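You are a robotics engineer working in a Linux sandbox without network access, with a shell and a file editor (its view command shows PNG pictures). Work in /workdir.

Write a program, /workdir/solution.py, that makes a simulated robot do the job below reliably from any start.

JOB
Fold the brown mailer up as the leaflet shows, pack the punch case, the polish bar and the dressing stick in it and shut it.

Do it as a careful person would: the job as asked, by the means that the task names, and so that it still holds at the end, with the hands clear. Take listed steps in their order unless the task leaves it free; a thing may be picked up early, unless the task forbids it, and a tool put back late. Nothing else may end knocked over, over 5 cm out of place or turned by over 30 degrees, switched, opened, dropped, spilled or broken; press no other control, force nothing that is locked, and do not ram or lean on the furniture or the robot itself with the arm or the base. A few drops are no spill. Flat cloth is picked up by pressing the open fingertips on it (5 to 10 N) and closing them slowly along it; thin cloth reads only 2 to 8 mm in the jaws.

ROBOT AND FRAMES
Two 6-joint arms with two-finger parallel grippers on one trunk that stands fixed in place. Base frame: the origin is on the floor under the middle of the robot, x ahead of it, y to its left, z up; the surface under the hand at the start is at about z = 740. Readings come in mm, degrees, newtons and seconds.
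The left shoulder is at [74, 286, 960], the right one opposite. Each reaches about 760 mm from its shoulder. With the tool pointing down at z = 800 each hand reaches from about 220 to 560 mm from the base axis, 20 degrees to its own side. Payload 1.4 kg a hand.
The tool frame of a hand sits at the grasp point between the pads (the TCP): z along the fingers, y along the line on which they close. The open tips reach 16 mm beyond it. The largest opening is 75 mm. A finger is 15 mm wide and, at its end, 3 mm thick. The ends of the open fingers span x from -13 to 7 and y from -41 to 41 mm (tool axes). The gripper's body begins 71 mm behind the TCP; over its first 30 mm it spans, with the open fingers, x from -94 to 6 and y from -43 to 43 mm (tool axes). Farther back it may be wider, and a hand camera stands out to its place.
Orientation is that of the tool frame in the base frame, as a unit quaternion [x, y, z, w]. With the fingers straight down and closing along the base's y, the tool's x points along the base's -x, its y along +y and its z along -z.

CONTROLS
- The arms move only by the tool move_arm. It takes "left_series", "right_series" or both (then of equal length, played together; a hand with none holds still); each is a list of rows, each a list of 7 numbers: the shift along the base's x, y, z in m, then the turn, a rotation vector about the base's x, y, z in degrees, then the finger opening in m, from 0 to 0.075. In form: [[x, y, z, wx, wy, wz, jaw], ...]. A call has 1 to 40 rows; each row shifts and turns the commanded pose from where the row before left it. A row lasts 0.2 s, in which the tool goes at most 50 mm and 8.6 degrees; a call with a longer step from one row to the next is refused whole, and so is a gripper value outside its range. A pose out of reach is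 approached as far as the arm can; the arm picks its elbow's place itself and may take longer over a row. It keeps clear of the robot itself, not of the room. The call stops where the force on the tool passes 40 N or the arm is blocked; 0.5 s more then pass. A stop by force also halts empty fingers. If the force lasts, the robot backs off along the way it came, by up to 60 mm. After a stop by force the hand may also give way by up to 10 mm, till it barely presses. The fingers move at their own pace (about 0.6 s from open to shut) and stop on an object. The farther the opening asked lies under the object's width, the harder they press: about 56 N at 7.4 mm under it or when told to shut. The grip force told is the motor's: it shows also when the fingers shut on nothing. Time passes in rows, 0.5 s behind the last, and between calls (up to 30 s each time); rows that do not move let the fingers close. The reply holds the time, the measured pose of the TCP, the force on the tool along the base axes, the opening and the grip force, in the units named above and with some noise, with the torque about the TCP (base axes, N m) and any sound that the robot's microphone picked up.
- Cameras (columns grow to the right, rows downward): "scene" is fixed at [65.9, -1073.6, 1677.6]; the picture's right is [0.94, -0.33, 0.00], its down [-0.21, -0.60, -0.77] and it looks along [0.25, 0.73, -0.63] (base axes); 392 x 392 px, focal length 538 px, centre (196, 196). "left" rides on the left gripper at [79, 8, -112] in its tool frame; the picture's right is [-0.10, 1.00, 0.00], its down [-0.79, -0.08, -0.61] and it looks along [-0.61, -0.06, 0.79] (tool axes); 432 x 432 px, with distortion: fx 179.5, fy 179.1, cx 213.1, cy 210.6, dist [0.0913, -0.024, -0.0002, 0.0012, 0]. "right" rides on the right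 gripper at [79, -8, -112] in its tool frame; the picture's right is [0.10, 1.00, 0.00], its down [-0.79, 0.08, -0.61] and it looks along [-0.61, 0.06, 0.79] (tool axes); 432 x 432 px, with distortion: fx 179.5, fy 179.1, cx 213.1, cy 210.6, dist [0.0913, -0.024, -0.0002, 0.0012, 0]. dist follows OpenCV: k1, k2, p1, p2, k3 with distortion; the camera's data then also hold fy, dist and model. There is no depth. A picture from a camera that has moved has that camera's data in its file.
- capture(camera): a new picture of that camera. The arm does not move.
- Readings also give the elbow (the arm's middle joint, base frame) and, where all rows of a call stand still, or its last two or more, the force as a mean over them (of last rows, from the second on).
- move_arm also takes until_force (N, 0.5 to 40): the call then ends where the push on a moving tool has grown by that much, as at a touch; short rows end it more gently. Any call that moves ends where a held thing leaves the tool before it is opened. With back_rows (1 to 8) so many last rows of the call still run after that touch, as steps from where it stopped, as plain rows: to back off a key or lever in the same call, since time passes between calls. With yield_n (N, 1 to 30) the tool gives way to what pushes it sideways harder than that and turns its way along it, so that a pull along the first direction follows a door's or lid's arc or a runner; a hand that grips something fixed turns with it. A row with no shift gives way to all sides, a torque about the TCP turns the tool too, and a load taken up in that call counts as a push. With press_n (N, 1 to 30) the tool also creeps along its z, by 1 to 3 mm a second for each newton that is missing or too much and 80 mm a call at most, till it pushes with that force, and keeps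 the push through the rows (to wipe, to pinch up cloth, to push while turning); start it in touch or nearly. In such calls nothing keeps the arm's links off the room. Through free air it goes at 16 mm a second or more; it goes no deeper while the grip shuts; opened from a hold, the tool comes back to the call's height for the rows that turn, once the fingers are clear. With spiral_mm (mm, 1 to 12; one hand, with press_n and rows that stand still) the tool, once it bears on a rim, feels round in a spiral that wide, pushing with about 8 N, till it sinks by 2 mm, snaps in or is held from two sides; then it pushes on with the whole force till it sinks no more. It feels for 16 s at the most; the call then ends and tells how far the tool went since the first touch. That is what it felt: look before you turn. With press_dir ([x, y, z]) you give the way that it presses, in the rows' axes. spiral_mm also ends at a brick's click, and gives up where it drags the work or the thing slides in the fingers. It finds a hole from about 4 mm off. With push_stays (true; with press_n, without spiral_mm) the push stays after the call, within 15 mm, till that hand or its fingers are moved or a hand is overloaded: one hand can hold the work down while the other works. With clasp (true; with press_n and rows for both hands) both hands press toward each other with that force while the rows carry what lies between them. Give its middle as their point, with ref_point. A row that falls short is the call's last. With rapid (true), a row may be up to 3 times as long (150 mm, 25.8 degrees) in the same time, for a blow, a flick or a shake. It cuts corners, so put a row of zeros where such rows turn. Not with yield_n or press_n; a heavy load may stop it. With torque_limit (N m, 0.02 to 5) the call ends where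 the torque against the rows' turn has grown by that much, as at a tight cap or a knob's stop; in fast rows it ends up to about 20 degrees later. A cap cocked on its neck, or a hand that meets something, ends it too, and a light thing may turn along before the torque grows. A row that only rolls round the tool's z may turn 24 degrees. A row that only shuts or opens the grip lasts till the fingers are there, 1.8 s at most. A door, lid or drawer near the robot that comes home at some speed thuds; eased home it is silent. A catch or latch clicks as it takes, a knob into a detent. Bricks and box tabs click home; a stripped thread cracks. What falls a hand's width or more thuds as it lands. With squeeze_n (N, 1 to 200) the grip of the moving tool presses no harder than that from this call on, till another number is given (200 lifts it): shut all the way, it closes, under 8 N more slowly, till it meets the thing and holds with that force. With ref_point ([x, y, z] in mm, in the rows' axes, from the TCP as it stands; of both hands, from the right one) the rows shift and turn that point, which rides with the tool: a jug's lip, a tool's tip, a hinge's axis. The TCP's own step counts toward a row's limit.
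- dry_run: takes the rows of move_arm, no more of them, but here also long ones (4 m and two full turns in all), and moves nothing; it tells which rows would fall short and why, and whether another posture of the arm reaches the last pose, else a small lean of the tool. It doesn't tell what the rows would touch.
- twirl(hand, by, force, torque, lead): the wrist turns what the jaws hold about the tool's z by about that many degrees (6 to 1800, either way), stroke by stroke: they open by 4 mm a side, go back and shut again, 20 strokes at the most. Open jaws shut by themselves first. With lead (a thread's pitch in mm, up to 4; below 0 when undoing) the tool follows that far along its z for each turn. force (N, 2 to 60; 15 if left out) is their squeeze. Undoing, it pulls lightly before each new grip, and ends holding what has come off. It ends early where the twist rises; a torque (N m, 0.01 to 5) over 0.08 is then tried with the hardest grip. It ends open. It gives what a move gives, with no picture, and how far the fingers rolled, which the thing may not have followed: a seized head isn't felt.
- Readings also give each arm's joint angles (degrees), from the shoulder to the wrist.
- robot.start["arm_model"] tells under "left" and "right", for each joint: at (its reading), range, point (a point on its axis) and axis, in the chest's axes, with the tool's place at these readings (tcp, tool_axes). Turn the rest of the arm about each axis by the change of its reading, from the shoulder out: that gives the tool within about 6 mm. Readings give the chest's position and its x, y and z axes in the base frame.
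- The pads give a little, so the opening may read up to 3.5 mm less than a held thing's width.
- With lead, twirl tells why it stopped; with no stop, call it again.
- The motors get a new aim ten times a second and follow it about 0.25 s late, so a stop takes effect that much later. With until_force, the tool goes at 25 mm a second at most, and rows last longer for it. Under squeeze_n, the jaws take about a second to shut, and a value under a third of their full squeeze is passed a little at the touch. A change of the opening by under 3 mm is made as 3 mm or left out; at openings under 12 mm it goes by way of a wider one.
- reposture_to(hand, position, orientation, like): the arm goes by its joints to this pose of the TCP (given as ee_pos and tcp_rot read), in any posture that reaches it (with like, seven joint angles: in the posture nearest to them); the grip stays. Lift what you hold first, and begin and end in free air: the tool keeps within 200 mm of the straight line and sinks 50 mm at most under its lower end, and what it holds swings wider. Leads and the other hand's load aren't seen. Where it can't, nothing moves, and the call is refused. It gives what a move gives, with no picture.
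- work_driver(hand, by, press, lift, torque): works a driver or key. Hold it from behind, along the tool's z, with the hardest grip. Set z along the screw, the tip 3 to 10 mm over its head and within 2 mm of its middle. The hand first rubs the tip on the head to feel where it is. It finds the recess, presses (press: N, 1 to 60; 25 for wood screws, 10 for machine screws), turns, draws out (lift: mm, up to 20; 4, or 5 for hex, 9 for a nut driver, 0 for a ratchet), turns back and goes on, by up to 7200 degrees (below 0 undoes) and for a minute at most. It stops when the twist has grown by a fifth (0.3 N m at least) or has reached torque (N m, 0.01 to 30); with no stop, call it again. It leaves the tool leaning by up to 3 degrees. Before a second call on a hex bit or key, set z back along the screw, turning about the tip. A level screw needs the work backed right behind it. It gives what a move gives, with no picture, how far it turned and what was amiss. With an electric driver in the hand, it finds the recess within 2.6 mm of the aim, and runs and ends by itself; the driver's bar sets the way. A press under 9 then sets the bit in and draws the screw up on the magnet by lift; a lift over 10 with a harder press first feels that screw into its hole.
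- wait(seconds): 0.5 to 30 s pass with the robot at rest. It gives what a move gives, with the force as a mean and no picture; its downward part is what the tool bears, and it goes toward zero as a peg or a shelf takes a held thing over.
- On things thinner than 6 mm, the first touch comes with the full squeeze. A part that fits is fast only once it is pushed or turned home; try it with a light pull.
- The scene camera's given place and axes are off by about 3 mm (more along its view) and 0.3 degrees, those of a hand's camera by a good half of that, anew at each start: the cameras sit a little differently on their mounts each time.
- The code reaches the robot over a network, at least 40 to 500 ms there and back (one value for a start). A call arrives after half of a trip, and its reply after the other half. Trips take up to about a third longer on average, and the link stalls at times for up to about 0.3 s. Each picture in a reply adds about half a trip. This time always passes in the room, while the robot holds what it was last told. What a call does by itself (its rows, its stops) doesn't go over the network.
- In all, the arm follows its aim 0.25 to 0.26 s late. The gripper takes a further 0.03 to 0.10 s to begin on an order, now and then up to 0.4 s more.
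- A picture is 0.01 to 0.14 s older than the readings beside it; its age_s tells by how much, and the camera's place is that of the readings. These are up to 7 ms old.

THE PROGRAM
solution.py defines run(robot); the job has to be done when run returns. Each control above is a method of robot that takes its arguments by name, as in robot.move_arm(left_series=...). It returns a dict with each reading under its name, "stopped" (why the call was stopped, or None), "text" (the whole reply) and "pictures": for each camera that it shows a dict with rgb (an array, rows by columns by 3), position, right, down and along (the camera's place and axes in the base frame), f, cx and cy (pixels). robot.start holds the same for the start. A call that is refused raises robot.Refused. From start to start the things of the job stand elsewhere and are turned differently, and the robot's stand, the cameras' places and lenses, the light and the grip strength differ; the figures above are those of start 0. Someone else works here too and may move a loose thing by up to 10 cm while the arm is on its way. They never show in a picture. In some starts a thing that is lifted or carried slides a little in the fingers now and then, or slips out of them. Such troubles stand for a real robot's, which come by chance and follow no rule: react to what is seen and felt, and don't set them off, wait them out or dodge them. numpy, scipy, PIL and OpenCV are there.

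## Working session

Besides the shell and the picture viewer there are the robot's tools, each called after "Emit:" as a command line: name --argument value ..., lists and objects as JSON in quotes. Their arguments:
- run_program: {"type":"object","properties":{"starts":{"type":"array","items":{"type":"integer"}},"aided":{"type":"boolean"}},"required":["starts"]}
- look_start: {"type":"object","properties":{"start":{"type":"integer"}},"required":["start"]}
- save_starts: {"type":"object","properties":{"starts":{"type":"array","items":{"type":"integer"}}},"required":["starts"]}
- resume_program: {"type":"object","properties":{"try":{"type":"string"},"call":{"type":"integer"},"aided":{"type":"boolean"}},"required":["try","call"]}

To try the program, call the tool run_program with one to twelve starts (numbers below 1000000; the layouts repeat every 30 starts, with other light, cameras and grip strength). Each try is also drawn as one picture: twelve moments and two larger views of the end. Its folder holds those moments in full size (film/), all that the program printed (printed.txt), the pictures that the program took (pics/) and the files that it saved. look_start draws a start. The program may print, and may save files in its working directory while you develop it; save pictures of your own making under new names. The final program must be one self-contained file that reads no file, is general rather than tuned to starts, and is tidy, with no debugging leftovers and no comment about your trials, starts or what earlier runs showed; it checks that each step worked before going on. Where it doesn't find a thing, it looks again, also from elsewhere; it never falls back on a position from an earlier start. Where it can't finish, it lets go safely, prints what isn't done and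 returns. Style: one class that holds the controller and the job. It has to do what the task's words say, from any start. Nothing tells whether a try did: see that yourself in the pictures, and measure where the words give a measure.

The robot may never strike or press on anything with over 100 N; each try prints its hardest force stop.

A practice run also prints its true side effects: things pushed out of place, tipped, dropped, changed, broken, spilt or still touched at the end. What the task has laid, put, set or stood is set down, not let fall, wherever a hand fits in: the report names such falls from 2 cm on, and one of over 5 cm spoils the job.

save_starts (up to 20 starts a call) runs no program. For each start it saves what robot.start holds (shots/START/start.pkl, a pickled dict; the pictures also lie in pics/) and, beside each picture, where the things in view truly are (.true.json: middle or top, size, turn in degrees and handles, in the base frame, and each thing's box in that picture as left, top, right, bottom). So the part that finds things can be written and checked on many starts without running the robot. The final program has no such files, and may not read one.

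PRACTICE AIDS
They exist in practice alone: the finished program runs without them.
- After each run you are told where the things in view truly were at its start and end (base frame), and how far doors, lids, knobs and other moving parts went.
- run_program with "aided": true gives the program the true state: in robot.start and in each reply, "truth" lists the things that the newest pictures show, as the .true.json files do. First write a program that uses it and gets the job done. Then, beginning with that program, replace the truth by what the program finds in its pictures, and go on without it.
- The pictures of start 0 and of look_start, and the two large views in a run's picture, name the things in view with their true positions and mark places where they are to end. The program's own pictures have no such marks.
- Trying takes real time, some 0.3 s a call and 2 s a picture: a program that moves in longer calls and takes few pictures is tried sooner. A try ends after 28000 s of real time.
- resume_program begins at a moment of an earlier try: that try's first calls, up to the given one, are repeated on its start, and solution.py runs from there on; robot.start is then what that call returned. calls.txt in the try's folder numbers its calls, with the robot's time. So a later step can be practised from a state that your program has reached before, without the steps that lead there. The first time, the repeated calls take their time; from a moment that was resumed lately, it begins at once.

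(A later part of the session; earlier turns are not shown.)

```bash
cd /workdir && sed -n 1,250p src/e_fold.py
```

```text
    # ---------------------------------------------------------------------------- holds on the card

    def at(self, point, turn=EYE, jaw=None, spot=TIP, force=ZERO, moment=ZERO):
        """Like hand_pose, in the mailer frame."""
        frame, origin = mailer_frame(self.place)
        return hand_pose(origin + frame @ point, frame @ turn, jaw, spot, frame @ force, frame @ moment)

    def tip(self, side):
        """Where a hand's fingertips are in the mailer frame."""
        (frame, origin), pose = mailer_frame(self.place), self.pose(side)
        return (pose.tcp + pose.axes @ TIP - origin) @ frame

    def on_panel(self, name, angles, point, depth=HALF):
        """Where a point of the flat blank is at these crease angles, and its panel's axes (mailer frame)."""
        turn, shift = (part[NUMBER[name]] for part in panel_frames(ZERO, {**self.angles, **angles}))
        return turn @ (*point, depth) + shift - TABLE * UP, turn

    def face_grip(self, side, name, angles, point, azimuth, jaw=None, force=ZERO, through=None, moment=ZERO):
        """The jaws on both faces of a panel, the hand lying in its plane toward azimuth."""
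        tip, turn = self.on_panel(name, angles, point)
        z, y = -rz(azimuth)[:, 0], -side * UP
        lever = ZERO if through is None else through - tip
        axes = turn @ np.column_stack([np.cross(y, z), y, z])
        return self.at(tip, axes @ DOWN, jaw, TIP, force, moment + np.cross(lever, force) / 1000)

    def poke(self, name, angles, point, turn, force=0.0, down=0.0):
        """The shut fingertips against a panel's outer face, pushing to fold it."""
        tip, axes = self.on_panel(name, angles, point, 0)
        inward, tool = axes[:, 2], turn @ DOWN
        tip = tip - inward * (8 * abs(tool[:, 0] @ inward) + 3 * abs(tool[:, 1] @ inward))
        return self.at(tip, turn, 0, TIP, force * (inward - down * UP))

    def hold_down(self, side, point, turn, force, way=UP, spot=CORNER):
        """Sets the shut fingertips down along way and keeps them pressing.  Returns the way back."""
        def above(distance, press=0):
            return self.at(point + distance * way, turn, 0, spot, -press * UP)

        clear = min(115, 190 - 1.7 * point[2])
        self.travel(side, above(clear))
        self.move(side, above(8), speed=20)
        self.settle(side)
        self.move(side, above(0), above(0, force), speed=4, hold=1)
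        return above(0), above(clear)

    def hold_bottom(self, side, force):
        """Holds the mailer by its bottom, reaching in under the standing lid."""
        turn = ry(-23) @ rx(-4 * side)
        return self.hold_down(side, np.array([-12, 37 * side, 2]), turn, force, turn[:, 2])

    def pinch(self, side, hinge, azimuth, length, top, tilt=0, inset=3, heavy=False):
        """Tips up a flat panel between one fingertip on its crease and one at its edge.

        Only friction holds the first fingertip, so it presses hard and the hand draws toward the crease.
        Returns the pose as a function of height, lean and opening, and whether the panel came along.
        """
        landing, hard, squeeze, weight = (-3, 27, 16, 4) if heavy else (-2.2, 22, 12, 2.5)
        inward, shut = rz(azimuth)[:, 0], length - inset - 1.5
        point, wide = np.array([*hinge, 0]) - inset * inward, min(75, shut + 8)

        def pose(height, lean, jaw=None, span=wide, press=0, draw=0, lift=0):
            back = tilt + max(0, tilt) * max(0, lean - 10) / 15
            turn = rz(azimuth) @ ry(lean) @ rx(side * back) @ rz(90 * side)
            spot = ({1: 7, 0: -1, -1: -9}[np.sign(tilt)], -side * span / 2, 16)
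            return self.at(point + height * UP, turn, jaw, spot, draw * inward - press * UP,
                           np.cross(turn[:, 1] * side * span, lift * UP) / 1000)

        def pinching(lean):
            return pose(0, lean, shut - 17, shut, np.interp(lean, (15, 45), (hard, 15)),
                        np.interp(lean, (15, 35), (4.5, 0)), np.interp(lean, (0, 7), (0, weight)))

        self.move(side, pose(30, landing, wide))
        self.move(side, pose(8, landing), speed=15)
        self.settle(side)
        self.move(side, pose(0, landing), pose(0, landing, None, wide, hard), speed=4, hold=1)
        self.move(side, *map(pinching, [landing] * 4 + [*sweep(landing, 0, 0.5)]), rows=1, squeeze=12)
        self.move(side, *map(pinching, [0.5, 1, 2, 4, 7, *sweep(7, top, 5)]), squeeze=squeeze)
        return pose, self.reading[HAND[side] + "_gripper_force"] > 4

    # ------------------------------------------------------------------------------------- folding

    def slide_to(self, goal):
        """Slides the flat blank to a place with a fingertip on each side wall."""
        start, press = self.place.copy(), 7

        def pose(side, place, height=2, down=0.0, pull=ZERO):
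            near = min(start[0] - side * 210 * sin(start[2]), goal[0] - side * 210 * sin(goal[2]))
            frame, origin = mailer_frame(place)
            return hand_pose(origin + frame @ (np.clip(270 - near, -15, 45), 210 * side, height),
                             rx(-8 * side) @ rz(-45 * side), 0, TIP, pull - down * UP)

        def both(*stages, **options):
            self.move(1, *[pose(1, *stage) for stage in stages],
                      other=[pose(-1, *stage) for stage in stages], **options)

        def path(side):
            way = pose(side, goal).tcp - pose(side, start).tcp
            return [pose(side, start + share * (goal - start), 2, press, 0.6 * press * way / max(6, norm(way)))
                    for share in (0, *sweep(0, 1, 10 / farthest))]

        farthest = max(norm(pose(side, goal).tcp - pose(side, start).tcp) for side in SIDES)
        self.travel(1, pose(1, start, 110), other=[pose(-1, start, 110)])
        both((start, 14))
        both((start,), (start, 2, press), rows=3)
        self.move(1, *path(1), other=path(-1), rows=1, hold=2)
        both((goal, 2, press / 2), (goal,), (goal, 14), rows=2)
        both((goal, 110))
        self.place = np.array(goal, float)

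    def carry_to(self, goal):
        """Takes the blank to a place by its standing front wall."""
        side = self.lead

        def pose(wall, jaw=None, out=0):
            return self.face_grip(-side, "front", {"front": wall}, (-104 - out, 40 * side), 180, jaw)

        def aside():
            above = pose(84, 50, 75)
            return above._replace(tcp=above.tcp + (0, 130 * side, 0))

        self.travel(side, aside(), pose(self.angles["front"], 50, 75))
        self.move(side, pose(self.angles["front"]), speed=20)
        self.grip(side, 0, hold=4)
        if self.opening(side) > 1:
            self.place = np.array(goal, float)
            self.move(side, pose(88), speed=12, hold=1)
            self.angles["front"] = 84
        self.grip(side, 30, hold=2)
        self.move(side, pose(88, None, 75), aside())

    def crease_front(self):
        """Tips the front wall up far enough for a fingertip to get behind its edge."""
        side = self.lead
        self.travel(side, self.at((-97, 68 * side, 110), rz(90 * side), 75))
        pose, _ = self.pinch(side, (-59, 68 * side), 0, 72.5, 38)
        self.move(side, pose(3, 38, 75), hold=2, squeeze=200)
        self.move(side, pose(15, 27), pose(26, 5), pose(100, 0))
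        self.angles["front"] = 13

    def raise_front(self):
        """Hooks the front wall up and presses it far over, so that it springs back to upright."""
        side, start, top = self.lead, self.angles["front"], 156

        def pose(angle, radius, depth=0.0, jaw=28.0, inward=0.0, onward=0.0, down=0.0, clear=0.0):
            out, over = -ry(angle)[:, 0], ry(angle)[:, 2]
            point = np.array([-59, 68 * side, HALF]) + radius * out - (HALF + clear) * over
            return self.at(point, rz(90 * side), jaw, (-1, side * jaw / 2, 16 - depth),
                           onward * over - inward * out - down * UP)

        def hook(angle, radius=72.5, share=1.0, clear=0.0):
            return pose(angle, radius, np.interp(angle, (60, 85), (9, 14)), np.interp(angle, (60, 85), (75, 28)),
                        share * np.interp(angle, (40, 80), (4, 0)), share * wall_moment(angle) / 0.0725, 0, clear)

        start = min(start, 80)
        before = hook(start, 80, 0, 8 * sin(start))
        self.travel(side, lifted(before, 90), other=[self.at((20, -110 * side, 130), rx(25 * side), 0)])
        self.move(side, lifted(before, 12))
        release = self.hold_down(-side, np.array([18, -20 * side, 2]), ry(6) @ rx(20 * side), 17,
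                                 unit(np.array([0.2, -0.7 * side, 1])), TIP)
        self.settle(side)
        self.move(side, before, speed=5)
        self.move(side, pose(start, 72.5, 9, before.jaw, 4 * (start < 60)), speed=4, hold=1)
        self.move(side, *[hook(angle) for angle in sweep(start, 85, 5)])
        self.move(side, *[pose(angle, 59, onward=wall_moment(angle) / 0.059) for angle in sweep(85, 135, 6)])
        self.move(side, pose(137, 59, onward=3.5, down=4.5), rows=3)
        self.move(-side, *release)
        self.move(side, pose(146, 59, onward=6, down=8), pose(top, 59, onward=10, down=12), rows=4, hold=2)
        self.move(side, *[pose(angle, 59, down=(angle - 83) / 10) for angle in (top, 148, 140, 132, 125)])
        self.move(side, *[pose(angle, 59) for angle in (110, 95, 85)], pose(85, 130), speed=30)
        self.angles.update({"front": 83, ("front ear", 1): -8, ("front ear", -1): -8})

    def raise_back(self):
        """One hand tips the back wall up, the other takes it by an ear and turns it far over."""
        side, top = self.lead, 153
        start = self.angles["back"] if self.angles["back"] > 40 else 58
        ear = ("back ear", -side)

        def hold(angle, jaw=None, out=0, moment=0.0, down=0.0):
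            bend = np.interp(angle, (58, 80, 105, 135, 145, 155), (5, 0, 0, -9, -19, -42))
            couple = moment / 0.118
            through = np.array([59 * (down - couple) / (down + couple + 1e-9), -95 * side, 0])
            return self.face_grip(-side, ear, {"back": angle, ear: bend}, (112 + 0.44 * out, -side * (131 + 0.9 * out)),
                                  -63 * side, jaw, -(couple + down) * UP, through)

        def turning(angle):
            binding = np.interp(angle, (137, 143, 155), (0, 0.25, 0.5))
            return hold(angle, None, 0, wall_moment(angle) + binding, np.interp(angle, (135, 145), (2, 5)))

        pinched = None
        if self.angles["back"] <= 40:
            self.travel(side, self.at((-20, 117 * side, 140), EYE, 75), self.at((90, 117 * side, 90), rz(-90 * side)))
            pinched, held = self.pinch(side, (59, 117 * side), 180, 69.5, start + 1, -3, 6, heavy=True)
            if not held:
                self.move(side, pinched(25, start), pinched(50, 0), pinched(100, 0, 75), squeeze=200)
                self.angles["back"] += 6
                return
            self.angles["back"] = start
        self.travel(-side, hold(start, 36, 32))
        self.move(-side, hold(start), speed=20)
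        self.grip(-side, 0)
        held = self.opening(-side) > 1
        if pinched:
            self.move(side, pinched(3, start, 75), other=[turning(start)], hold=2)
            self.move(side, pinched(25, start - 5), self.at((20, 215 * side, 130), rx(-25 * side) @ rz(-90 * side), 0))
        if held:
            self.move(-side, *map(turning, [*sweep(start, 135, 5), *sweep(135, top, 1.5)]), hold=2)
            self.move(-side, *[hold(angle, down=np.interp(angle, (85, 148), (0, 4)))
                               for angle in (top, *sweep(top, 86, 10))], hold=1)
            self.angles["back"] = 83
        self.grip(-side, 36, hold=2)
        self.move(-side, hold(86 if held else start, None, 32))

    def fold_ears(self, side):
        """Pushes the ears of one side far in, so that they come to rest square to their walls."""
        release = self.hold_bottom(-side, 15)
        for wall in ("back", "front"):
            if self.angles[wall + " ear", side] < EAR_IN:
                self.fold_ear(side, wall)
        self.travel(side, self.lookout(side))
        self.move(-side, *release)

    def fold_ear(self, side, wall):
        name, (end, top) = (wall + " ear", side), {"back": (1, 166), "front": (-1, 155)}[wall]
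        start, standing = self.angles[name] - 40, min(self.angles[wall], 84)
        stages, *leans = np.array(EAR_LEANS[wall]).T

        def pose(angle, height, force=0.0):
            back, out, yaw = (np.interp(angle, stages, lean) for lean in leans)
            return self.poke(name, {wall: standing, name: angle}, (end * (59 + height), 142 * side),
                             ry(-back) @ rx(-side * out) @ rz(side * yaw), force, 0.6 * (angle > 55))

        def push(angle):
            return 0.032 * (0.4 * max(angle, 0) + 8) * (angle > -5)

        self.travel(side, drawn_back(pose(start, 24), 100))
        self.move(side, pose(start, 24), speed=20)
        self.settle(side)
        self.move(side, *[pose(angle, np.interp(angle, (55, top), (24, 13)), push(angle))
                          for angle in [*sweep(start, 130, 6), *sweep(130, top, 4)]], hold=2)
        self.move(side, *[pose(angle, np.interp(angle, (95, top), (9, 13)), push(top) * (angle - 85) / (top - 85))
                          for angle in sweep(top, 95, 7.5)], pose(72, 10), drawn_back(pose(72, 10), 100))
        self.angles[name] = 85

    def ear_grip(self, side, wall, angle, jaw=None, down=0):
        end = 1 if wall == "back" else -1
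        point = np.array([59 * end, 96 * side, HALF]) + ry(-end * (angle - 78)) @ (-25 * end, 0, 47)
        turn = ry(-29 - end * (4 + 0.6 * (angle - 78)))
        return self.at(point, turn, jaw, TIP, -down * UP, np.array([0, -0.015 * end * down, 0]))

    def take_ear(self, side, wall):
        """Takes a standing wall by its ear, or by the side wall round it."""
```

```bash
cd /workdir && sed -n 250,480p src/e_fold.py
```

```text
        """Takes a standing wall by its ear, or by the side wall round it."""
        self.travel(side, drawn_back(self.ear_grip(side, wall, self.angles[wall], 40), 60))
        self.move(side, self.ear_grip(side, wall, self.angles[wall]), speed=20)
        self.grip(side, 0, 12, 4)

    def set_wall(self, side, wall, angle):
        """Turns a wall that is held by its ear, and holds the mailer down by it."""
        self.move(side, self.ear_grip(side, wall, angle, None, 4), rows=5, hold=1, squeeze=12)
        self.grip(side, 0, hold=1)

    def leave_ear(self, side):
        self.grip(side, 40, hold=3)
        self.move(side, drawn_back(self.aim[side], 60))

    def stand_wall(self, side, wall):
        self.take_ear(side, wall)
        self.set_wall(side, wall, 94)
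        self.angles[wall] = 82
        self.leave_ear(side)

    def on_side(self, side, outer, top, inner, radius, x=-4):
        """A point on the face of the inner wall that lay on the table, and that face's inward normal."""
        angles = {("outer", side): outer, ("top", side): top, ("inner", side): inner}
        point, axes = self.on_panel(("inner", side), angles, (x, (178.2 + radius) * side), 0)
        return point, axes[:, 2]

    def inner_finger(self, side, point, tilt, jaw, force=ZERO, lean=33):
        turn = rz(side * 15 * min(1, tilt / 30) * (lean - 10) / 23) @ ry(-lean) @ rx(-side * tilt)
        return self.at(point, turn, jaw, (4 * (lean > 12), -side * jaw / 2, 16), force)

    def astride(self, side, top, inner, radius):
        """One finger behind the standing outer wall, the other on the inner wall."""
        point, inward = self.on_side(side, 88, top, inner, radius)
        wide = 101 - side * point[1]
        high = np.clip(point[2] - 35, 0, np.sqrt(max(75 ** 2 - wide ** 2, 0)))
        push = 2 * (inward[2] - side * inward[1])
        return self.inner_finger(side, point, bearing(wide, high), np.hypot(wide, high), push * UP)

    def lift_side(self, side):
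        """Gets the fingertips under a side wall's edge, raises it and opens the jaws over its top.

        The back wall leans open till then, or the foot of its ear would jam the side wall.  The fingertips
        drift toward the lid as the hand leans away from it, or they would drag the mailer round.
        """
        def pose(stage, radius, lean=33, clear=4, jaw=0):
            point, inward = self.on_side(side, *stage, radius, np.interp(lean, (10, 33), (-13, 3)))
            return self.inner_finger(side, point - clear * inward, 50, jaw, inward, lean)

        stages = [(3, 2, 18), (15, 5, 20), (30, 7, 22), (45, 8, 22), (65, 8, 22), (80, 8, 22)]
        self.move(side, self.inner_finger(side, (-13, 262 * side, 7), 50, 0, lean=10), speed=20)
        self.move(side, self.inner_finger(side, (-13, 235 * side, 6), 50, 0, lean=10), speed=8)
        self.move(side, *map(pose, stages, np.linspace(52, 44, 6), np.linspace(10, 33, 6)), speed=12)
        self.angles.update({("outer", side): 88, ("top", side): 30, ("inner", side): 30})
        if not self.locked:
            self.set_wall(-side, "back", 94)
        self.move(side, pose(stages[-1], 44, clear=2, jaw=75), hold=2)
        self.move(side, *[self.astride(side, *stage) for stage in ((30, 25, 44), (55, 28, 46), (75, 30, 48), (90, 35, 51))],
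                  rows=3, squeeze=200)

    def push_side(self, side):
        """Raises a side wall that was rolled before and has sprung open."""
        def pose(outer):
            tilt = min(115 - outer, 72)
            point = self.on_panel(("outer", side), {("outer", side): outer}, (-4, 153 * side), 0)[0]
            return self.inner_finger(side, point + 75 * rx(-side * tilt) @ (0, -side, 0), tilt, 75)

        start = self.angles["outer", side] - 14
        self.move(side, drawn_back(pose(start), 50))
        self.move(side, *map(pose, [start, *sweep(start, 88, 10)]), speed=12, squeeze=200)

    def roll_side(self, side):
        """Raises a side wall, rolls its inner half in over the ears and presses the tabs home."""
        sprung = self.angles["outer", side] > 30 and self.angles["top", side] + self.angles["inner", side] > 70
        self.travel(side, self.inner_finger(side, (-13, 270 * side, 60 + 60 * sprung), 50, 75 * sprung, lean=10))
        self.take_ear(-side, "back")
        self.set_wall(-side, "back", 87 if self.locked else 94 if sprung else 78)
        clicks, self.angles["back"] = self.clicks, 86
        (self.push_side if sprung else self.lift_side)(side)
        self.angles.update({(part, side): angle for part, angle in LOCKED.items()}, front=87, back=87)
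        closing = [(95, 48, 54), (95, 60, 56), (95, 72, 58), (92, 84, 58), (90, 90, 58)]
        self.move(side, *[self.astride(side, *stage) for stage in closing], rows=3)
        for jaw in (9.7, 9.2, 10.2):
            self.grip(side, 0)
            if self.opening(side) > 5:
                self.press_tabs(side, jaw)
            if self.clicks > clicks:
                self.clicked.append(side)
                self.grip(side, 30, hold=2)
                break
        else:
            opening = [(90, 90, 58), (60, 100, 50), (55, 70, 46), (45, 50, 44)]
            self.move(side, *[self.astride(side, *stage) for stage in opening], rows=3, squeeze=200)
            self.grip(side, 75, hold=1)
            self.angles.update({("outer", side): 48, ("top", side): 48, ("inner", side): 59})
        self.move(side, drawn_back(self.aim[side], 100), speed=20)
        self.leave_ear(-side)

    def crease_side(self, side):
        """Tips the inner half of a side wall up far enough for the fingertips to get under it."""
        self.travel(side, self.at((-42, 215 * side, 120), ry(-8), 75))
        pose, _ = self.pinch(side, (-42, 178.2 * side), -90 * side, 71.1, 39, 8)
        self.move(side, pose(3, 38, 75), hold=2, squeeze=200)
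        self.move(side, pose(16, 27), pose(50, 0))
        self.angles["inner", side] = 13

    def tab_press(self, side, height, jaw=None, palm=0):
        """The jaws astride a double wall, the palm bearing on its top."""
        turn = ry(-34)
        moment = np.cross(turn @ DOWN @ (7, 0, -87), -palm * UP) / 1000
        return self.at((10, 95 * side, height), turn, jaw, TIP, -palm * UP, moment)

    def press_tabs(self, side, jaw):
        self.move(side, self.tab_press(side, 17, 14), hold=2)
        self.move(side, self.tab_press(side, 13, jaw, 3), rows=3, hold=1)
        for palm in (10, 16, 21, 25):
            self.move(side, self.tab_press(side, max(7, self.tip(side)[2] - 4), None, palm), rows=3, hold=1)
            if self.reading[HAND[side] + "_force"][2] > 28:
                break
        self.move(side, self.tab_press(side, 12, None, 2), rows=3)

    def seat_side(self, side):
        """Presses the wall that was locked first fully home, now that the ends stand square."""
        above = drawn_back(self.tab_press(side, 17, 40), 100)
        self.travel(side, above)
        self.move(side, self.tab_press(side, 22), speed=20, squeeze=200)
        self.settle(side)
        self.press_tabs(side, 9.7)
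        self.grip(side, 30, hold=2)
        self.move(side, above, speed=20)

    # ------------------------------------------------------------------------------------ shutting

    def tuck_grip(self, side, bend=0.0, jaw=None, out=0, moment=0.0):
        point = np.array([287 + out * cos(55), side * (62 + out * sin(55))])
        return self.face_grip(side, "tuck", {"tuck": bend}, point, 55 * side, jaw, moment=np.array([0, -moment, 0]))

    def take_tuck(self, side):
        bend = self.angles["tuck"]
        self.travel(side, self.tuck_grip(side, bend, 40, 70))
        self.move(side, self.tuck_grip(side, bend, None, 15))
        self.settle(side)
        self.move(side, self.tuck_grip(side, bend), speed=10)
        self.grip(side, 0, hold=4)
        if self.opening(side) < 1:
            raise RuntimeError("the tuck flap is not in the jaws")

    def leave_tuck(self, side):
        self.grip(side, 30, hold=2)
        self.move(side, self.tuck_grip(side, self.angles["tuck"], None, 70))

    def fold_wing(self, side):
        """Pushes a wing of the lid far in while the other hand holds the lid by its tuck flap."""
        name, top = ("wing", side), 160
        start = self.angles[name] - 16

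        def pose(angle, force=0.0):
            back = np.interp(angle, (-15, 30, 90, 162), (-8, 3, 18, 42))
            return self.poke(name, {name: angle}, (198, 137.3 * side), ry(-back) @ rx(-45 * side) @ rz(65 * side), force)

        def push(angle):
            return 0.05 * (0.4 * max(angle, 0) + 8) * (angle > -5)

        self.take_tuck(-side)
        self.travel(side, drawn_back(pose(start), 60))
        self.move(side, pose(start), speed=20)
        self.move(side, *[pose(angle, push(angle)) for angle in [*sweep(start, 130, 8), *sweep(130, top, 3)]], hold=2)
        self.move(side, *[pose(angle, push(top) * max(0, angle - 88) / (top - 88)) for angle in sweep(top, 75, 12.5)],
                  drawn_back(pose(75), 60))
        self.angles[name] = 95
        self.leave_tuck(-side)

    def hold_wall(self, side):
        """Holds the box by the top of a side wall, clear of the lid's way."""
        return self.hold_down(side, np.array([-10, 96 * side, 77]), rx(-45 * side), 12, unit(np.array([0, 0.6 * side, 1])), TIP)

    def bend_tuck(self):
        side = -1
        release = self.hold_wall(-side)
        self.take_tuck(side)
        self.move(side, *[self.tuck_grip(side, bend, moment=0.22 * min(1, bend / 14))
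                          for bend in sweep(self.angles["tuck"], 80, 9)], hold=1)
        self.move(side, *[self.tuck_grip(side, bend, moment=tuck_moment(bend)) for bend in (70, 55, 42)])
        self.angles["tuck"] = 41
        self.leave_tuck(side)
        self.move(-side, *release)

    def shut_lid(self):
        """Takes lid and tuck flap in the fork of the jaws, leads the flap in and presses the lid down."""
        side, on_lid, on_tuck = -1, 42, 48
        hinge = np.array([59, -25, HALF]) + 72.7 * ry(-self.angles["back"])[:, 0]

        def way(angle):
            return np.array([-sin(angle), 0, cos(angle)])

        def touches(lid, tuck):
            fold = hinge + 115 * way(lid)
            return (fold - on_lid * way(lid) + HALF * way(lid - 90),
                    fold + on_tuck * way(lid + tuck) + HALF * way(lid + tuck - 90))

        def by_tuck(lid, tuck, lean, clear=0):
            across = 1000 * tuck_moment(tuck) / on_tuck
            along = (1000 * lid_moment(lid) - across * (on_tuck + 115 * cos(tuck))) / (115 * sin(tuck))
            point = touches(lid, tuck)[1] + (clear + 0.1 * max(0, 20 - lid)) * way(lid + tuck - 90)
            return self.at(point, ry(-lean) @ rx(max(0, 20 - 0.7 * lid)) @ rz(90), 75, (-1, 37.5, 16),
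                           across * way(lid + tuck + 90) + along * way(lid + tuck))

        def by_both(lid, tuck, narrower):
            back, front = touches(lid, tuck)
            middle, span = (back + front) / 2, back - front
            out = unit(middle - hinge)
            force = np.cross(out, (0, 1, 0)) * 1000 * lid_moment(lid) / norm(middle - hinge) - 4 * out
            return self.at(middle, ry(-bearing(span[0], span[2])) @ rz(90), norm(span) - narrower, TIP, force)

        def by_lid(lid, lean, force, jaw=75, clear=0):
            return self.at(touches(lid, 90)[0] + clear * way(lid - 90), ry(-lean) @ rz(90), jaw,
                           (-1, -jaw / 2, 16), force * way(lid + 90))

        release = self.hold_wall(-side)
        self.travel(side, self.at((-20, -140, 260), ry(-20) @ rx(25) @ rz(50), 75), by_tuck(0, 40, 18, 30))
        self.move(side, by_tuck(0, 40, 18, 2), speed=10)
        self.move(side, by_tuck(7, 50, 15), by_tuck(14, 59, 10), by_tuck(26, 64, 2), by_tuck(33, 74, -4), rows=3)
        self.angles.update(lid=40, tuck=100)
        self.move(side, by_both(36, 85, 0), by_both(40, 100, 2), by_both(44, 114, 6), rows=3, hold=2, squeeze=10)
        self.angles.update(lid=60, tuck=110)
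        self.move(side, by_both(52, 114, 6), by_both(58, 114, 6), by_both(63, 114, 6), rows=3)
        self.move(side, by_lid(66, 20, 3, 58), by_lid(72, 4, 4, 60), rows=3, squeeze=200)
        self.angles.update(lid=90, tuck=90)
        self.move(side, by_lid(80, -2, 5, 60), by_lid(88, -6, 7, 60), by_lid(90, -6, 12, 60), rows=3, hold=2)
        self.move(side, by_lid(90, -6, 0, 60), by_lid(90, -6, 0, 60, 70), rows=3)
        self.move(-side, *release)
```

```bash
cd /workdir && cat src/f_pack.py src/g_job.py; sed -n 8,78p src/b_pics.py
```

```text
    # ------------------------------------------------------------------------------------- packing

    def needed_floor(self):
        """The cells that the mailer and the hands at work on it will sweep."""
        stops, outlines = [self.place, *self.stations.values()], []
        if len(self.locked) < 2:
            outlines.append(np.array([(-60, -315), (-60, 315), (75, 315), (75, -315)]) + stops[-1][:2])
        if self.angles["back"] < WALL_UP:
            middle = [name for name in PANELS if name == "base" or name[0] in ("outer", "top", "inner")]
            for start, end, names in zip(stops, stops[1:], (PANELS, PANELS, middle)):
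                for share in np.linspace(0, 1, 8):
                    outlines += footprint(start + share * (end - start), names)
        return on_map(outlines, 10) | (abs(CELLS[..., 1] - stops[-1][1]) < 170)

    def spot_for(self, name, packs):
        """The nearest place in easy reach and out of the way that a pack can be moved to, and how dear that is."""
        here, side = packs[name], self.side_of(name)
        others = [pack_outline(PACKS[other], place) for other, place in packs.items() if other != name]
        shape = np.uint8(on_map([pack_outline(PACKS[name], np.array([*CELLS[15, 15, :2], here[2]]))])[:31, :31])
        mailer = footprint(self.place, ["base"] if self.locked else PANELS)
        passable = cv2.erode(np.float32(self.floor & ~on_map(others + mailer)), shape)
        inside = cv2.erode(np.uint8(self.floor), np.ones((7, 7))) > 0
        free = cv2.erode(np.uint8(inside & ~self.needed_floor() & ~on_map(others, 22)), shape) > 0
        reach = norm((CELLS - arm_foot(side))[..., :2])
        spots = CELLS[free & (reach > 245) & (reach < 480) & (CELLS[..., 1] * side > 225)][:, :2]
        if not len(spots):
            return here, 1e4
        ways = here[:2] + np.linspace(0, 1, 30)[:, None] * (spots[:, None] - here[:2])
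        blocked = 1 - sample(passable, (ways - CELLS[0, 0, :2])[..., ::-1] / CELL).mean(1)
        costs = norm(spots - here[:2]) * (1 + 10 * blocked)
        return np.r_[spots[costs.argmin()], here[2]], costs.min()

    def pack_in_the_way(self):
        """The step that moves the first of the packs aside; None when the mailer has room."""
        plans = []
        for order in permutations(self.packs):
            packs, total = dict(self.packs), 0
            for name in order:
                packs[name], cost = self.spot_for(name, packs)
                total += cost
            plans.append((total, packs, order))
        _, spots, order = min(plans, key=lambda plan: plan[0])
        for name in order:
            if norm(spots[name] - self.packs[name]) > 16 and self.tries[f"move the {name} aside"] < 5:
                return f"move the {name} aside", lambda: self.shift_pack(name, spots[name])
        return None

    def shift_pack(self, name, spot):
        """Moves a pack in the jaws if the hand can stand upright over it, else under a fingertip."""
        reach = norm(self.packs[name][:2] - arm_foot(self.side_of(name))[:2])
        (self.carry_pack if 235 < reach < 490 else self.drag_pack)(name, spot)
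        self.look_for(name)

    def drag_pack(self, name, spot):
        """Slides a pack over the table with a fingertip on it, a little behind its middle lest it tip."""
        side, way, top = self.side_of(name), unit(spot[:2] - self.packs[name][:2]), PACKS[name][2]
        start, end = self.packs[name][:2] - 4 * way, spot[:2] - 4 * way

        def pose(point, height, press=0.0, pull=0.0):
            turn = self.leaning_toward(side, point)
            corner = np.clip(-1 + 100 * turn[2, 0], -9, 7)
            return hand_pose((*point, TABLE + height), turn, 0, (corner, 0, 16), np.r_[pull * way, -press])

        self.travel(side, drawn_back(pose(start, top), 70))
        self.move(side, pose(start, top + 10))
        self.settle(side)
        self.move(side, pose(start, top), pose(start, top - 3, 5), pose(start, top - 3, 5, 2), rows=3)
        for share in sweep(0, 1, 50 / norm(end - start)):
            point = start + share * (end - start)
            self.move(side, pose(point, top - 3, 5, 2), speed=12)
            if self.pose(side).tcp[2] < self.aim[side].tcp[2] - 7:
                break
        self.move(side, pose(point, top), pose(point, top + 15), drawn_back(pose(point, top), 70))
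        self.packs[name] = np.r_[point, spot[2]]

    def carry_pack(self, name, spot):
        """Lifts a pack just clear of the others and sets it down at a spot."""
        side, here = self.side_of(name), self.packs[name]
        pose = self.grip_pack(name, bearing(*((here + spot)[:2] / 2 - arm_foot(side)[:2])), 6)
        if pose:
            self.move(side, pose(self.packs[name], 30), pose(spot, 30), speed=20, hold=1)
            if self.holds(side, name):
                self.settle(side)
                self.move(side, pose(spot, 5), speed=8, hold=2)
                self.grip(side, PACKS[name][1] + 16)
                self.packs[name] = spot
            self.move(side, pose(spot, 25), pose(spot, 80), speed=25)

    def grip_pack(self, name, along, low):
        """Grips a pack across its width, the hand turned least from along and its tips low over the table.

        Returns the pose as a function of place and height; None if the pack has gone or is not held.
        """
        side, seen, wide = self.side_of(name), self.packs[name], PACKS[name][1] + 26
        along += (seen[2] - along + 90) % 180 - 90

        def pose(place, height, jaw=None):
            out = np.r_[place[:2] - arm_foot(side)[:2], 0]
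            nearer = unit(out) * np.interp(norm(out), (400, 495), (0, 0.8)) * max(0, height - 25)
            turn = rz(along + (place[2] - along + 90) % 180 - 90)
            return hand_pose(np.r_[place[:2], TABLE + height] - nearer, turn, jaw, ON_PACK)

        if not self.sees_pack(name, side, pose(seen, 80, wide)) or norm((self.packs[name] - seen)[:2]) > 20:
            return None
        here = self.packs[name]
        self.move(side, pose(here, 25))
        self.settle(side)
        self.move(side, pose(here, low), speed=12, hold=1)
        self.grip(side, 0, 20, 5)
        if self.holds(side, name):
            return pose
        self.grip(side, wide)
        self.move(side, pose(here, 25), pose(here, 80), speed=25)
        return None

    def holds(self, side, name):
        return 12 < self.opening(side) < PACKS[name][1] + 4

    def pack(self, name):
        """Lays a pack in the box, on those before it, where the hand has room beside the lid."""
        self.look_for(name)
        spot = self.spot_for(name, self.packs)[0]
        if norm(spot - self.packs[name]) > 16:
            self.shift_pack(name, spot)
        side, width, lean = self.side_of(name), PACKS[name][1], 13
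        level = 2 * HALF + sum(PACKS[other][2] for other in self.packed)

        def pose(above, jaw=None):
            turn = ry(-lean) @ rz(-90 * side)
            return drawn_back(self.at((12, 0, level + 3 + width / 2 * sin(lean)), turn, jaw, ON_PACK), above)

        way_in = [self.at((-30, 280 * side, 130), ry(-lean) @ rz(-50 * side), None, ON_PACK),
                  self.at((-50, 160 * side, 120), ry(-lean) @ rz(-70 * side), None, ON_PACK), pose(115 - level)]
        here = self.packs[name]
        over = self.grip_pack(name, bearing(*(here[:2] - arm_foot(side)[:2])) - 12 * side, 3)
        if not over:
            return
        self.move(side, over(self.packs[name], 18), over(here, 110), speed=25, hold=1)
        if not self.holds(side, name):
            return
        self.travel(side, *way_in)
        if self.holds(side, name):
            self.move(side, pose(12), speed=25)
            self.settle(side)
            self.move(side, pose(-1), speed=5, hold=2)
            self.grip(side, width + 10, hold=4)
            self.move(side, pose(110 - level), speed=25, hold=1)
        if self.sees_inside(side, name, level):
            self.packed.append(name)
            del self.packs[name]
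        self.travel(side, self.at((-40, 160 * side, 140), ry(-lean) @ rz(-60 * side)))

    # ------------------------------------------------------------------------------------- the job

    def get_ready(self):
        """Finds the blank, the arms' errors, the free table and the packs, and chooses where to work."""
        for _ in range(3):
            shots = self.shots_from(SURVEY)
            if self.calibrate(shots):
                break
        else:
            raise RuntimeError("the flat mailer is not to be seen")
        views = [self.view(shot) for shot in shots]
        self.floor = map_floor(views, self.place)
        for name in PACKS:
            score, self.packs[name] = max(find_pack(view, name, self.floor) for view in views)
            self.packs[name] = np.array(self.packs[name] if score > 0.6 else self.place)
            self.look_for(name)
        ahead = CELLS[:, 0, 0][self.floor[:, abs(CELLS[0, :, 1]) < 150].mean(1) > 0.6]
        edge, end = ahead[0], ahead[np.argmax(np.diff(ahead, append=9999) > 30)]
        taken = CELLS[0, :, 1][self.floor[abs(CELLS[:, 0, 0] - 395) < 70].mean(0) < 0.7]
        middle = max(0, taken[taken < 0].max(initial=-600) + 340) + min(0, taken[taken > 0].min(initial=600) - 320)
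        self.lead = side = 1 if self.place[1] - 3 * self.place[2] + 10 * middle > 0 else -1
        swing = np.interp(end, (630, 690), (38, 22))
        self.stations = {"front": np.array([max(min(385, end - 346 + 1.25 * swing), edge + 135), 40 * side, -swing * side]),
                         "back": np.array([max(min(355, end - 322), edge + 70), 45 * side, -4 * side]),
                         "sides": np.array([390, middle, 0])}

    def at_station(self, station, what, action):
        """The step itself if the blank lies where it is done, else the slide that takes it there."""
        off = self.place - self.stations[station]
        if norm(off[:2]) < 16 and abs(off[2]) < 4.5:
            return what, action
        shift = self.carry_to if self.angles["front"] > WALL_UP else self.slide_to
        return f"take the blank to where I {what}", lambda: shift(self.stations[station])

    def with_room(self, what, action):
        """A step that needs the table free beside the mailer.  If it has failed, a pack may lie there."""
        check = "see whether there is room to " + what
        if self.tries[check] < self.tries[what]:
            return check, lambda: [self.look_for(name) for name in PACKS]
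        return self.pack_in_the_way() or self.at_station("sides", what, action)

    def note_locks(self):
        """A side wall is locked when its tabs have clicked and it stays up by itself."""
        for side in self.clicked:
            if side not in self.locked and self.angles["outer", side] > 80:
                self.locked.append(side)
                self.angles.update({(part, side): angle for part, angle in LOCKED.items()})

    def next_step(self):
        """The first step of the leaflet that is not done as things stand: its name and how it is done."""
        angles = self.angles
        for wall, side in product(("front", "back"), SIDES):
            if not self.locked and 35 < angles[wall] < WALL_UP + 6 and angles[wall + " ear", side] > 50:
                return f"stand the {wall} wall up", lambda: self.stand_wall(side, wall)
        if not self.locked and angles["front"] < WALL_UP:
            if angles["front"] >= 6:
                return self.at_station("front", "raise the front wall", self.raise_front)
            return self.pack_in_the_way() or self.at_station("front", "crease the front wall", self.crease_front)
        ears_out = max(angles["front ear", side] for side in SIDES) < 20
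        if ears_out and angles["front"] < 78 and not self.tries["press the front wall over"]:
            return self.at_station("front", "press the front wall over", self.raise_front)
        if not self.locked and angles["back"] < WALL_UP:
            return self.at_station("back", "raise the back wall", self.raise_back)
        loose = [side for side in SIDES if side not in self.locked]
        for side in loose:
            if min(angles["front ear", side], angles["back ear", side]) < EAR_IN:
                return self.at_station("sides", f"fold the {HAND[side]} ears in", lambda: self.fold_ears(side))
        for side in loose:
            if angles["outer", side] + angles["top", side] + angles["inner", side] < 10:
                return self.with_room(f"crease the {HAND[side]} wall", lambda: self.crease_side(side))
        if loose:
            side, rolling = loose[-1], f"roll the {HAND[loose[-1]]} wall in"
            if not self.locked and angles["front"] < 82 and self.tries["square the front wall"] <= self.tries[rolling]:
                return "square the front wall", lambda: self.stand_wall(-side, "front")
            return self.with_room(rolling, lambda: self.roll_side(side))
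        if not self.tries["seat the first wall"]:
            return self.at_station("sides", "seat the first wall", lambda: self.seat_side(self.locked[0]))
        for name in PACKS:
            if name not in self.packed:
                return self.at_station("sides", "pack the " + name, lambda: self.pack(name))
        if angles["lid"] > LID_SHUT:
            return None
        for side in SIDES:
            if angles["wing", side] < WING_IN:
                return self.at_station("sides", f"bend the {HAND[side]} wing", lambda: self.fold_wing(side))
        if angles["tuck"] < 28:
            return self.at_station("sides", "bend the tuck flap", self.bend_tuck)
        return "shut the lid", self.shut_lid

    def let_go(self):
        """Takes the load off both hands, opens them and draws them clear, the one that holds the mailer last."""
        for side in (self.busy, -self.busy):
            self.take_over(side)
            here = self.aim[side]
            if here.tcp[2] < TABLE + 170 or self.opening(side) > 1:
                self.grip(side, min(75, self.opening(side) + 25))
                self.move(side, drawn_back(self.aim[side], 90), speed=20)

    def work(self):
        """Does step after step, each time the first that the pictures show as not done."""
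        self.get_ready()
        while step := self.next_step():
            (what, action), before, troubled = step, dict(self.angles), False
            self.tries[what] += 1
            if self.tries[what] > 7:
                raise RuntimeError(f"I cannot {what}")
            try:
                action()
            except (RuntimeError, self.robot.Refused) as trouble:
                print(f"Trouble as I {what}: {trouble}")
                troubled = True
                self.let_go()
            self.withdraw()
            self.look(before, troubled)
            self.note_locks()

    def undone(self):
        jobs = ["fold the mailer up"] * (len(self.locked) < 2)
        jobs += [f"pack the {name}" for name in PACKS if name not in self.packed]
        return ", ".join(jobs + ["shut the mailer"])

    def run(self):
        try:
            self.work()
            print("The mailer is folded up, packed and shut.")
        except (RuntimeError, self.robot.Refused) as trouble:
            print(f"I stop because {trouble}. Not done: {self.undone()}.")
            with suppress(RuntimeError, self.robot.Refused):
                self.let_go()
                self.withdraw()


def run(robot):
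    Packer(robot).run()

def tints(rgb):
    """Red over green, green over blue, and the brightness of each pixel."""
    red, green, blue = np.moveaxis(cv2.GaussianBlur(rgb.astype(np.float32), (0, 0), 0.6), 2, 0)
    total = red + green + blue + 20
    return (red - green) / total, (green - blue) / total, total


def make_view(picture, eye, axes):
    rgb = picture["rgb"].astype(np.float32)
    warm, yellow, total = tints(rgb)
    card = (warm > 0.005) & (warm < 0.17) & (yellow > 0.04) & (yellow < 0.2) & (warm + 0.5 * yellow > 0.055)
    table = (warm < 0.005) & (yellow - warm > 0.04) & (yellow > -0.025) & (yellow < 0.11) & (total > 100)
    evidence = cv2.pyrDown(np.float32(card) - (table | ~card & (total > 250)))
    light = np.log(cv2.GaussianBlur(rgb, (0, 0), 0.8) + 15)
    dx, dy = (cv2.Sobel(light, -1, *order, scale=1 / 8) for order in ((1, 0), (0, 1)))
    slope = np.dstack([(dx * dx).mean(2), (dx * dy).mean(2), (dy * dy).mean(2)])
    return View(picture, eye, axes, np.float32(card), np.float32(table), evidence,
                rgb @ np.float32([1, -0.5, -0.5]), slope)


def paint(view, name):
    """The pixels with the colour that tells a pack."""
    warm, yellow, _ = tints(view.picture["rgb"])
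    return {"punch case": (warm > 0.2) & (yellow < 0.08), "polish bar": (yellow < -0.12) & (warm < -0.04),
            "dressing stick": (yellow > 0.15) & (yellow - warm > 0.13)}[name].astype(np.float32)


def project(view, points):
    """Pixels of points; those behind the camera or far to its side land outside the picture."""
    picture, local = view.picture, (points - view.eye) @ view.axes
    x, y = np.moveaxis(local[..., :2] / np.maximum(local[..., 2:], 1), -1, 0)
    k1, k2, p1, p2, _ = picture.get("dist", np.zeros(5))
    r2 = np.minimum(x * x + y * y, 3.2)
    gain = 1 + k1 * r2 + k2 * r2 * r2 + 2 * np.clip(p1 * y + p2 * x, -0.1, 0.1)
    return np.stack([picture["f"] * (x * gain + p2 * r2) + picture["cx"],
                     picture.get("fy", picture["f"]) * (y * gain + p1 * r2) + picture["cy"]], -1)


def sample(image, pixels):
    """The image at an array (rows, columns, 2) of pixels; zero outside it."""
    return cv2.remap(image, np.clip(pixels, -9, 9999).astype(np.float32), None, cv2.INTER_LINEAR)


def visible_edges(view, frames, chosen=slice(None)):
    """Those of the chosen samples of the panels' rims that should show as an edge in this view."""
    panels, faces = RIM_PANEL[chosen], frames.turns[..., 2]
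    points = placed(frames, panels, RIM[chosen])
    outward = placed(frames, panels, RIM[chosen] + RIM_OUT[chosen]) - points
    face, ray = faces[panels], points - view.eye
    along = np.cross(face, outward)
    across = unit(np.cross(ray, along))
    across *= np.sign((across * outward).sum(1))[:, None]
    gap = across * (2 * norm(ray) / view.picture["f"])[:, None]
    inside, depth = first_hit(view.eye, points - gap, frames)
    outside, beyond = first_hit(view.eye, points + gap, frames)
    steps = (abs((faces[outside] * face).sum(1)) < 0.8) | ((beyond - np.minimum(depth, 9)) * norm(ray) > 20)
    points = points + HALF * face * np.sign((across * face).sum(1))[:, None]
    pixels = project(view, points)
    seen = (inside == panels) & (outside != panels) & ((outside < 0) | steps) & (beyond > 0.97)
    seen &= (pixels > 3).all(1) & (pixels < np.array(view.card.shape[::-1]) - 4).all(1)
    tangent, out = project(view, points + along) - pixels, project(view, points + across) - pixels
    normals = unit(tangent[:, ::-1] * (1, -1))
    normals *= np.sign((normals * out).sum(1))[:, None]
    seen &= norm(tangent) * norm(ray) / view.picture["f"] > 0.3
    return Edges(points[seen], normals[seen], panels[seen], outside[seen] < 0)


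def profile(view, edges, offsets):
    """Pixels across each edge, and how steeply the picture changes there in that direction."""
    pixels = project(view, edges.points)[:, None] + offsets[:, None] * edges.normals[:, None]
```

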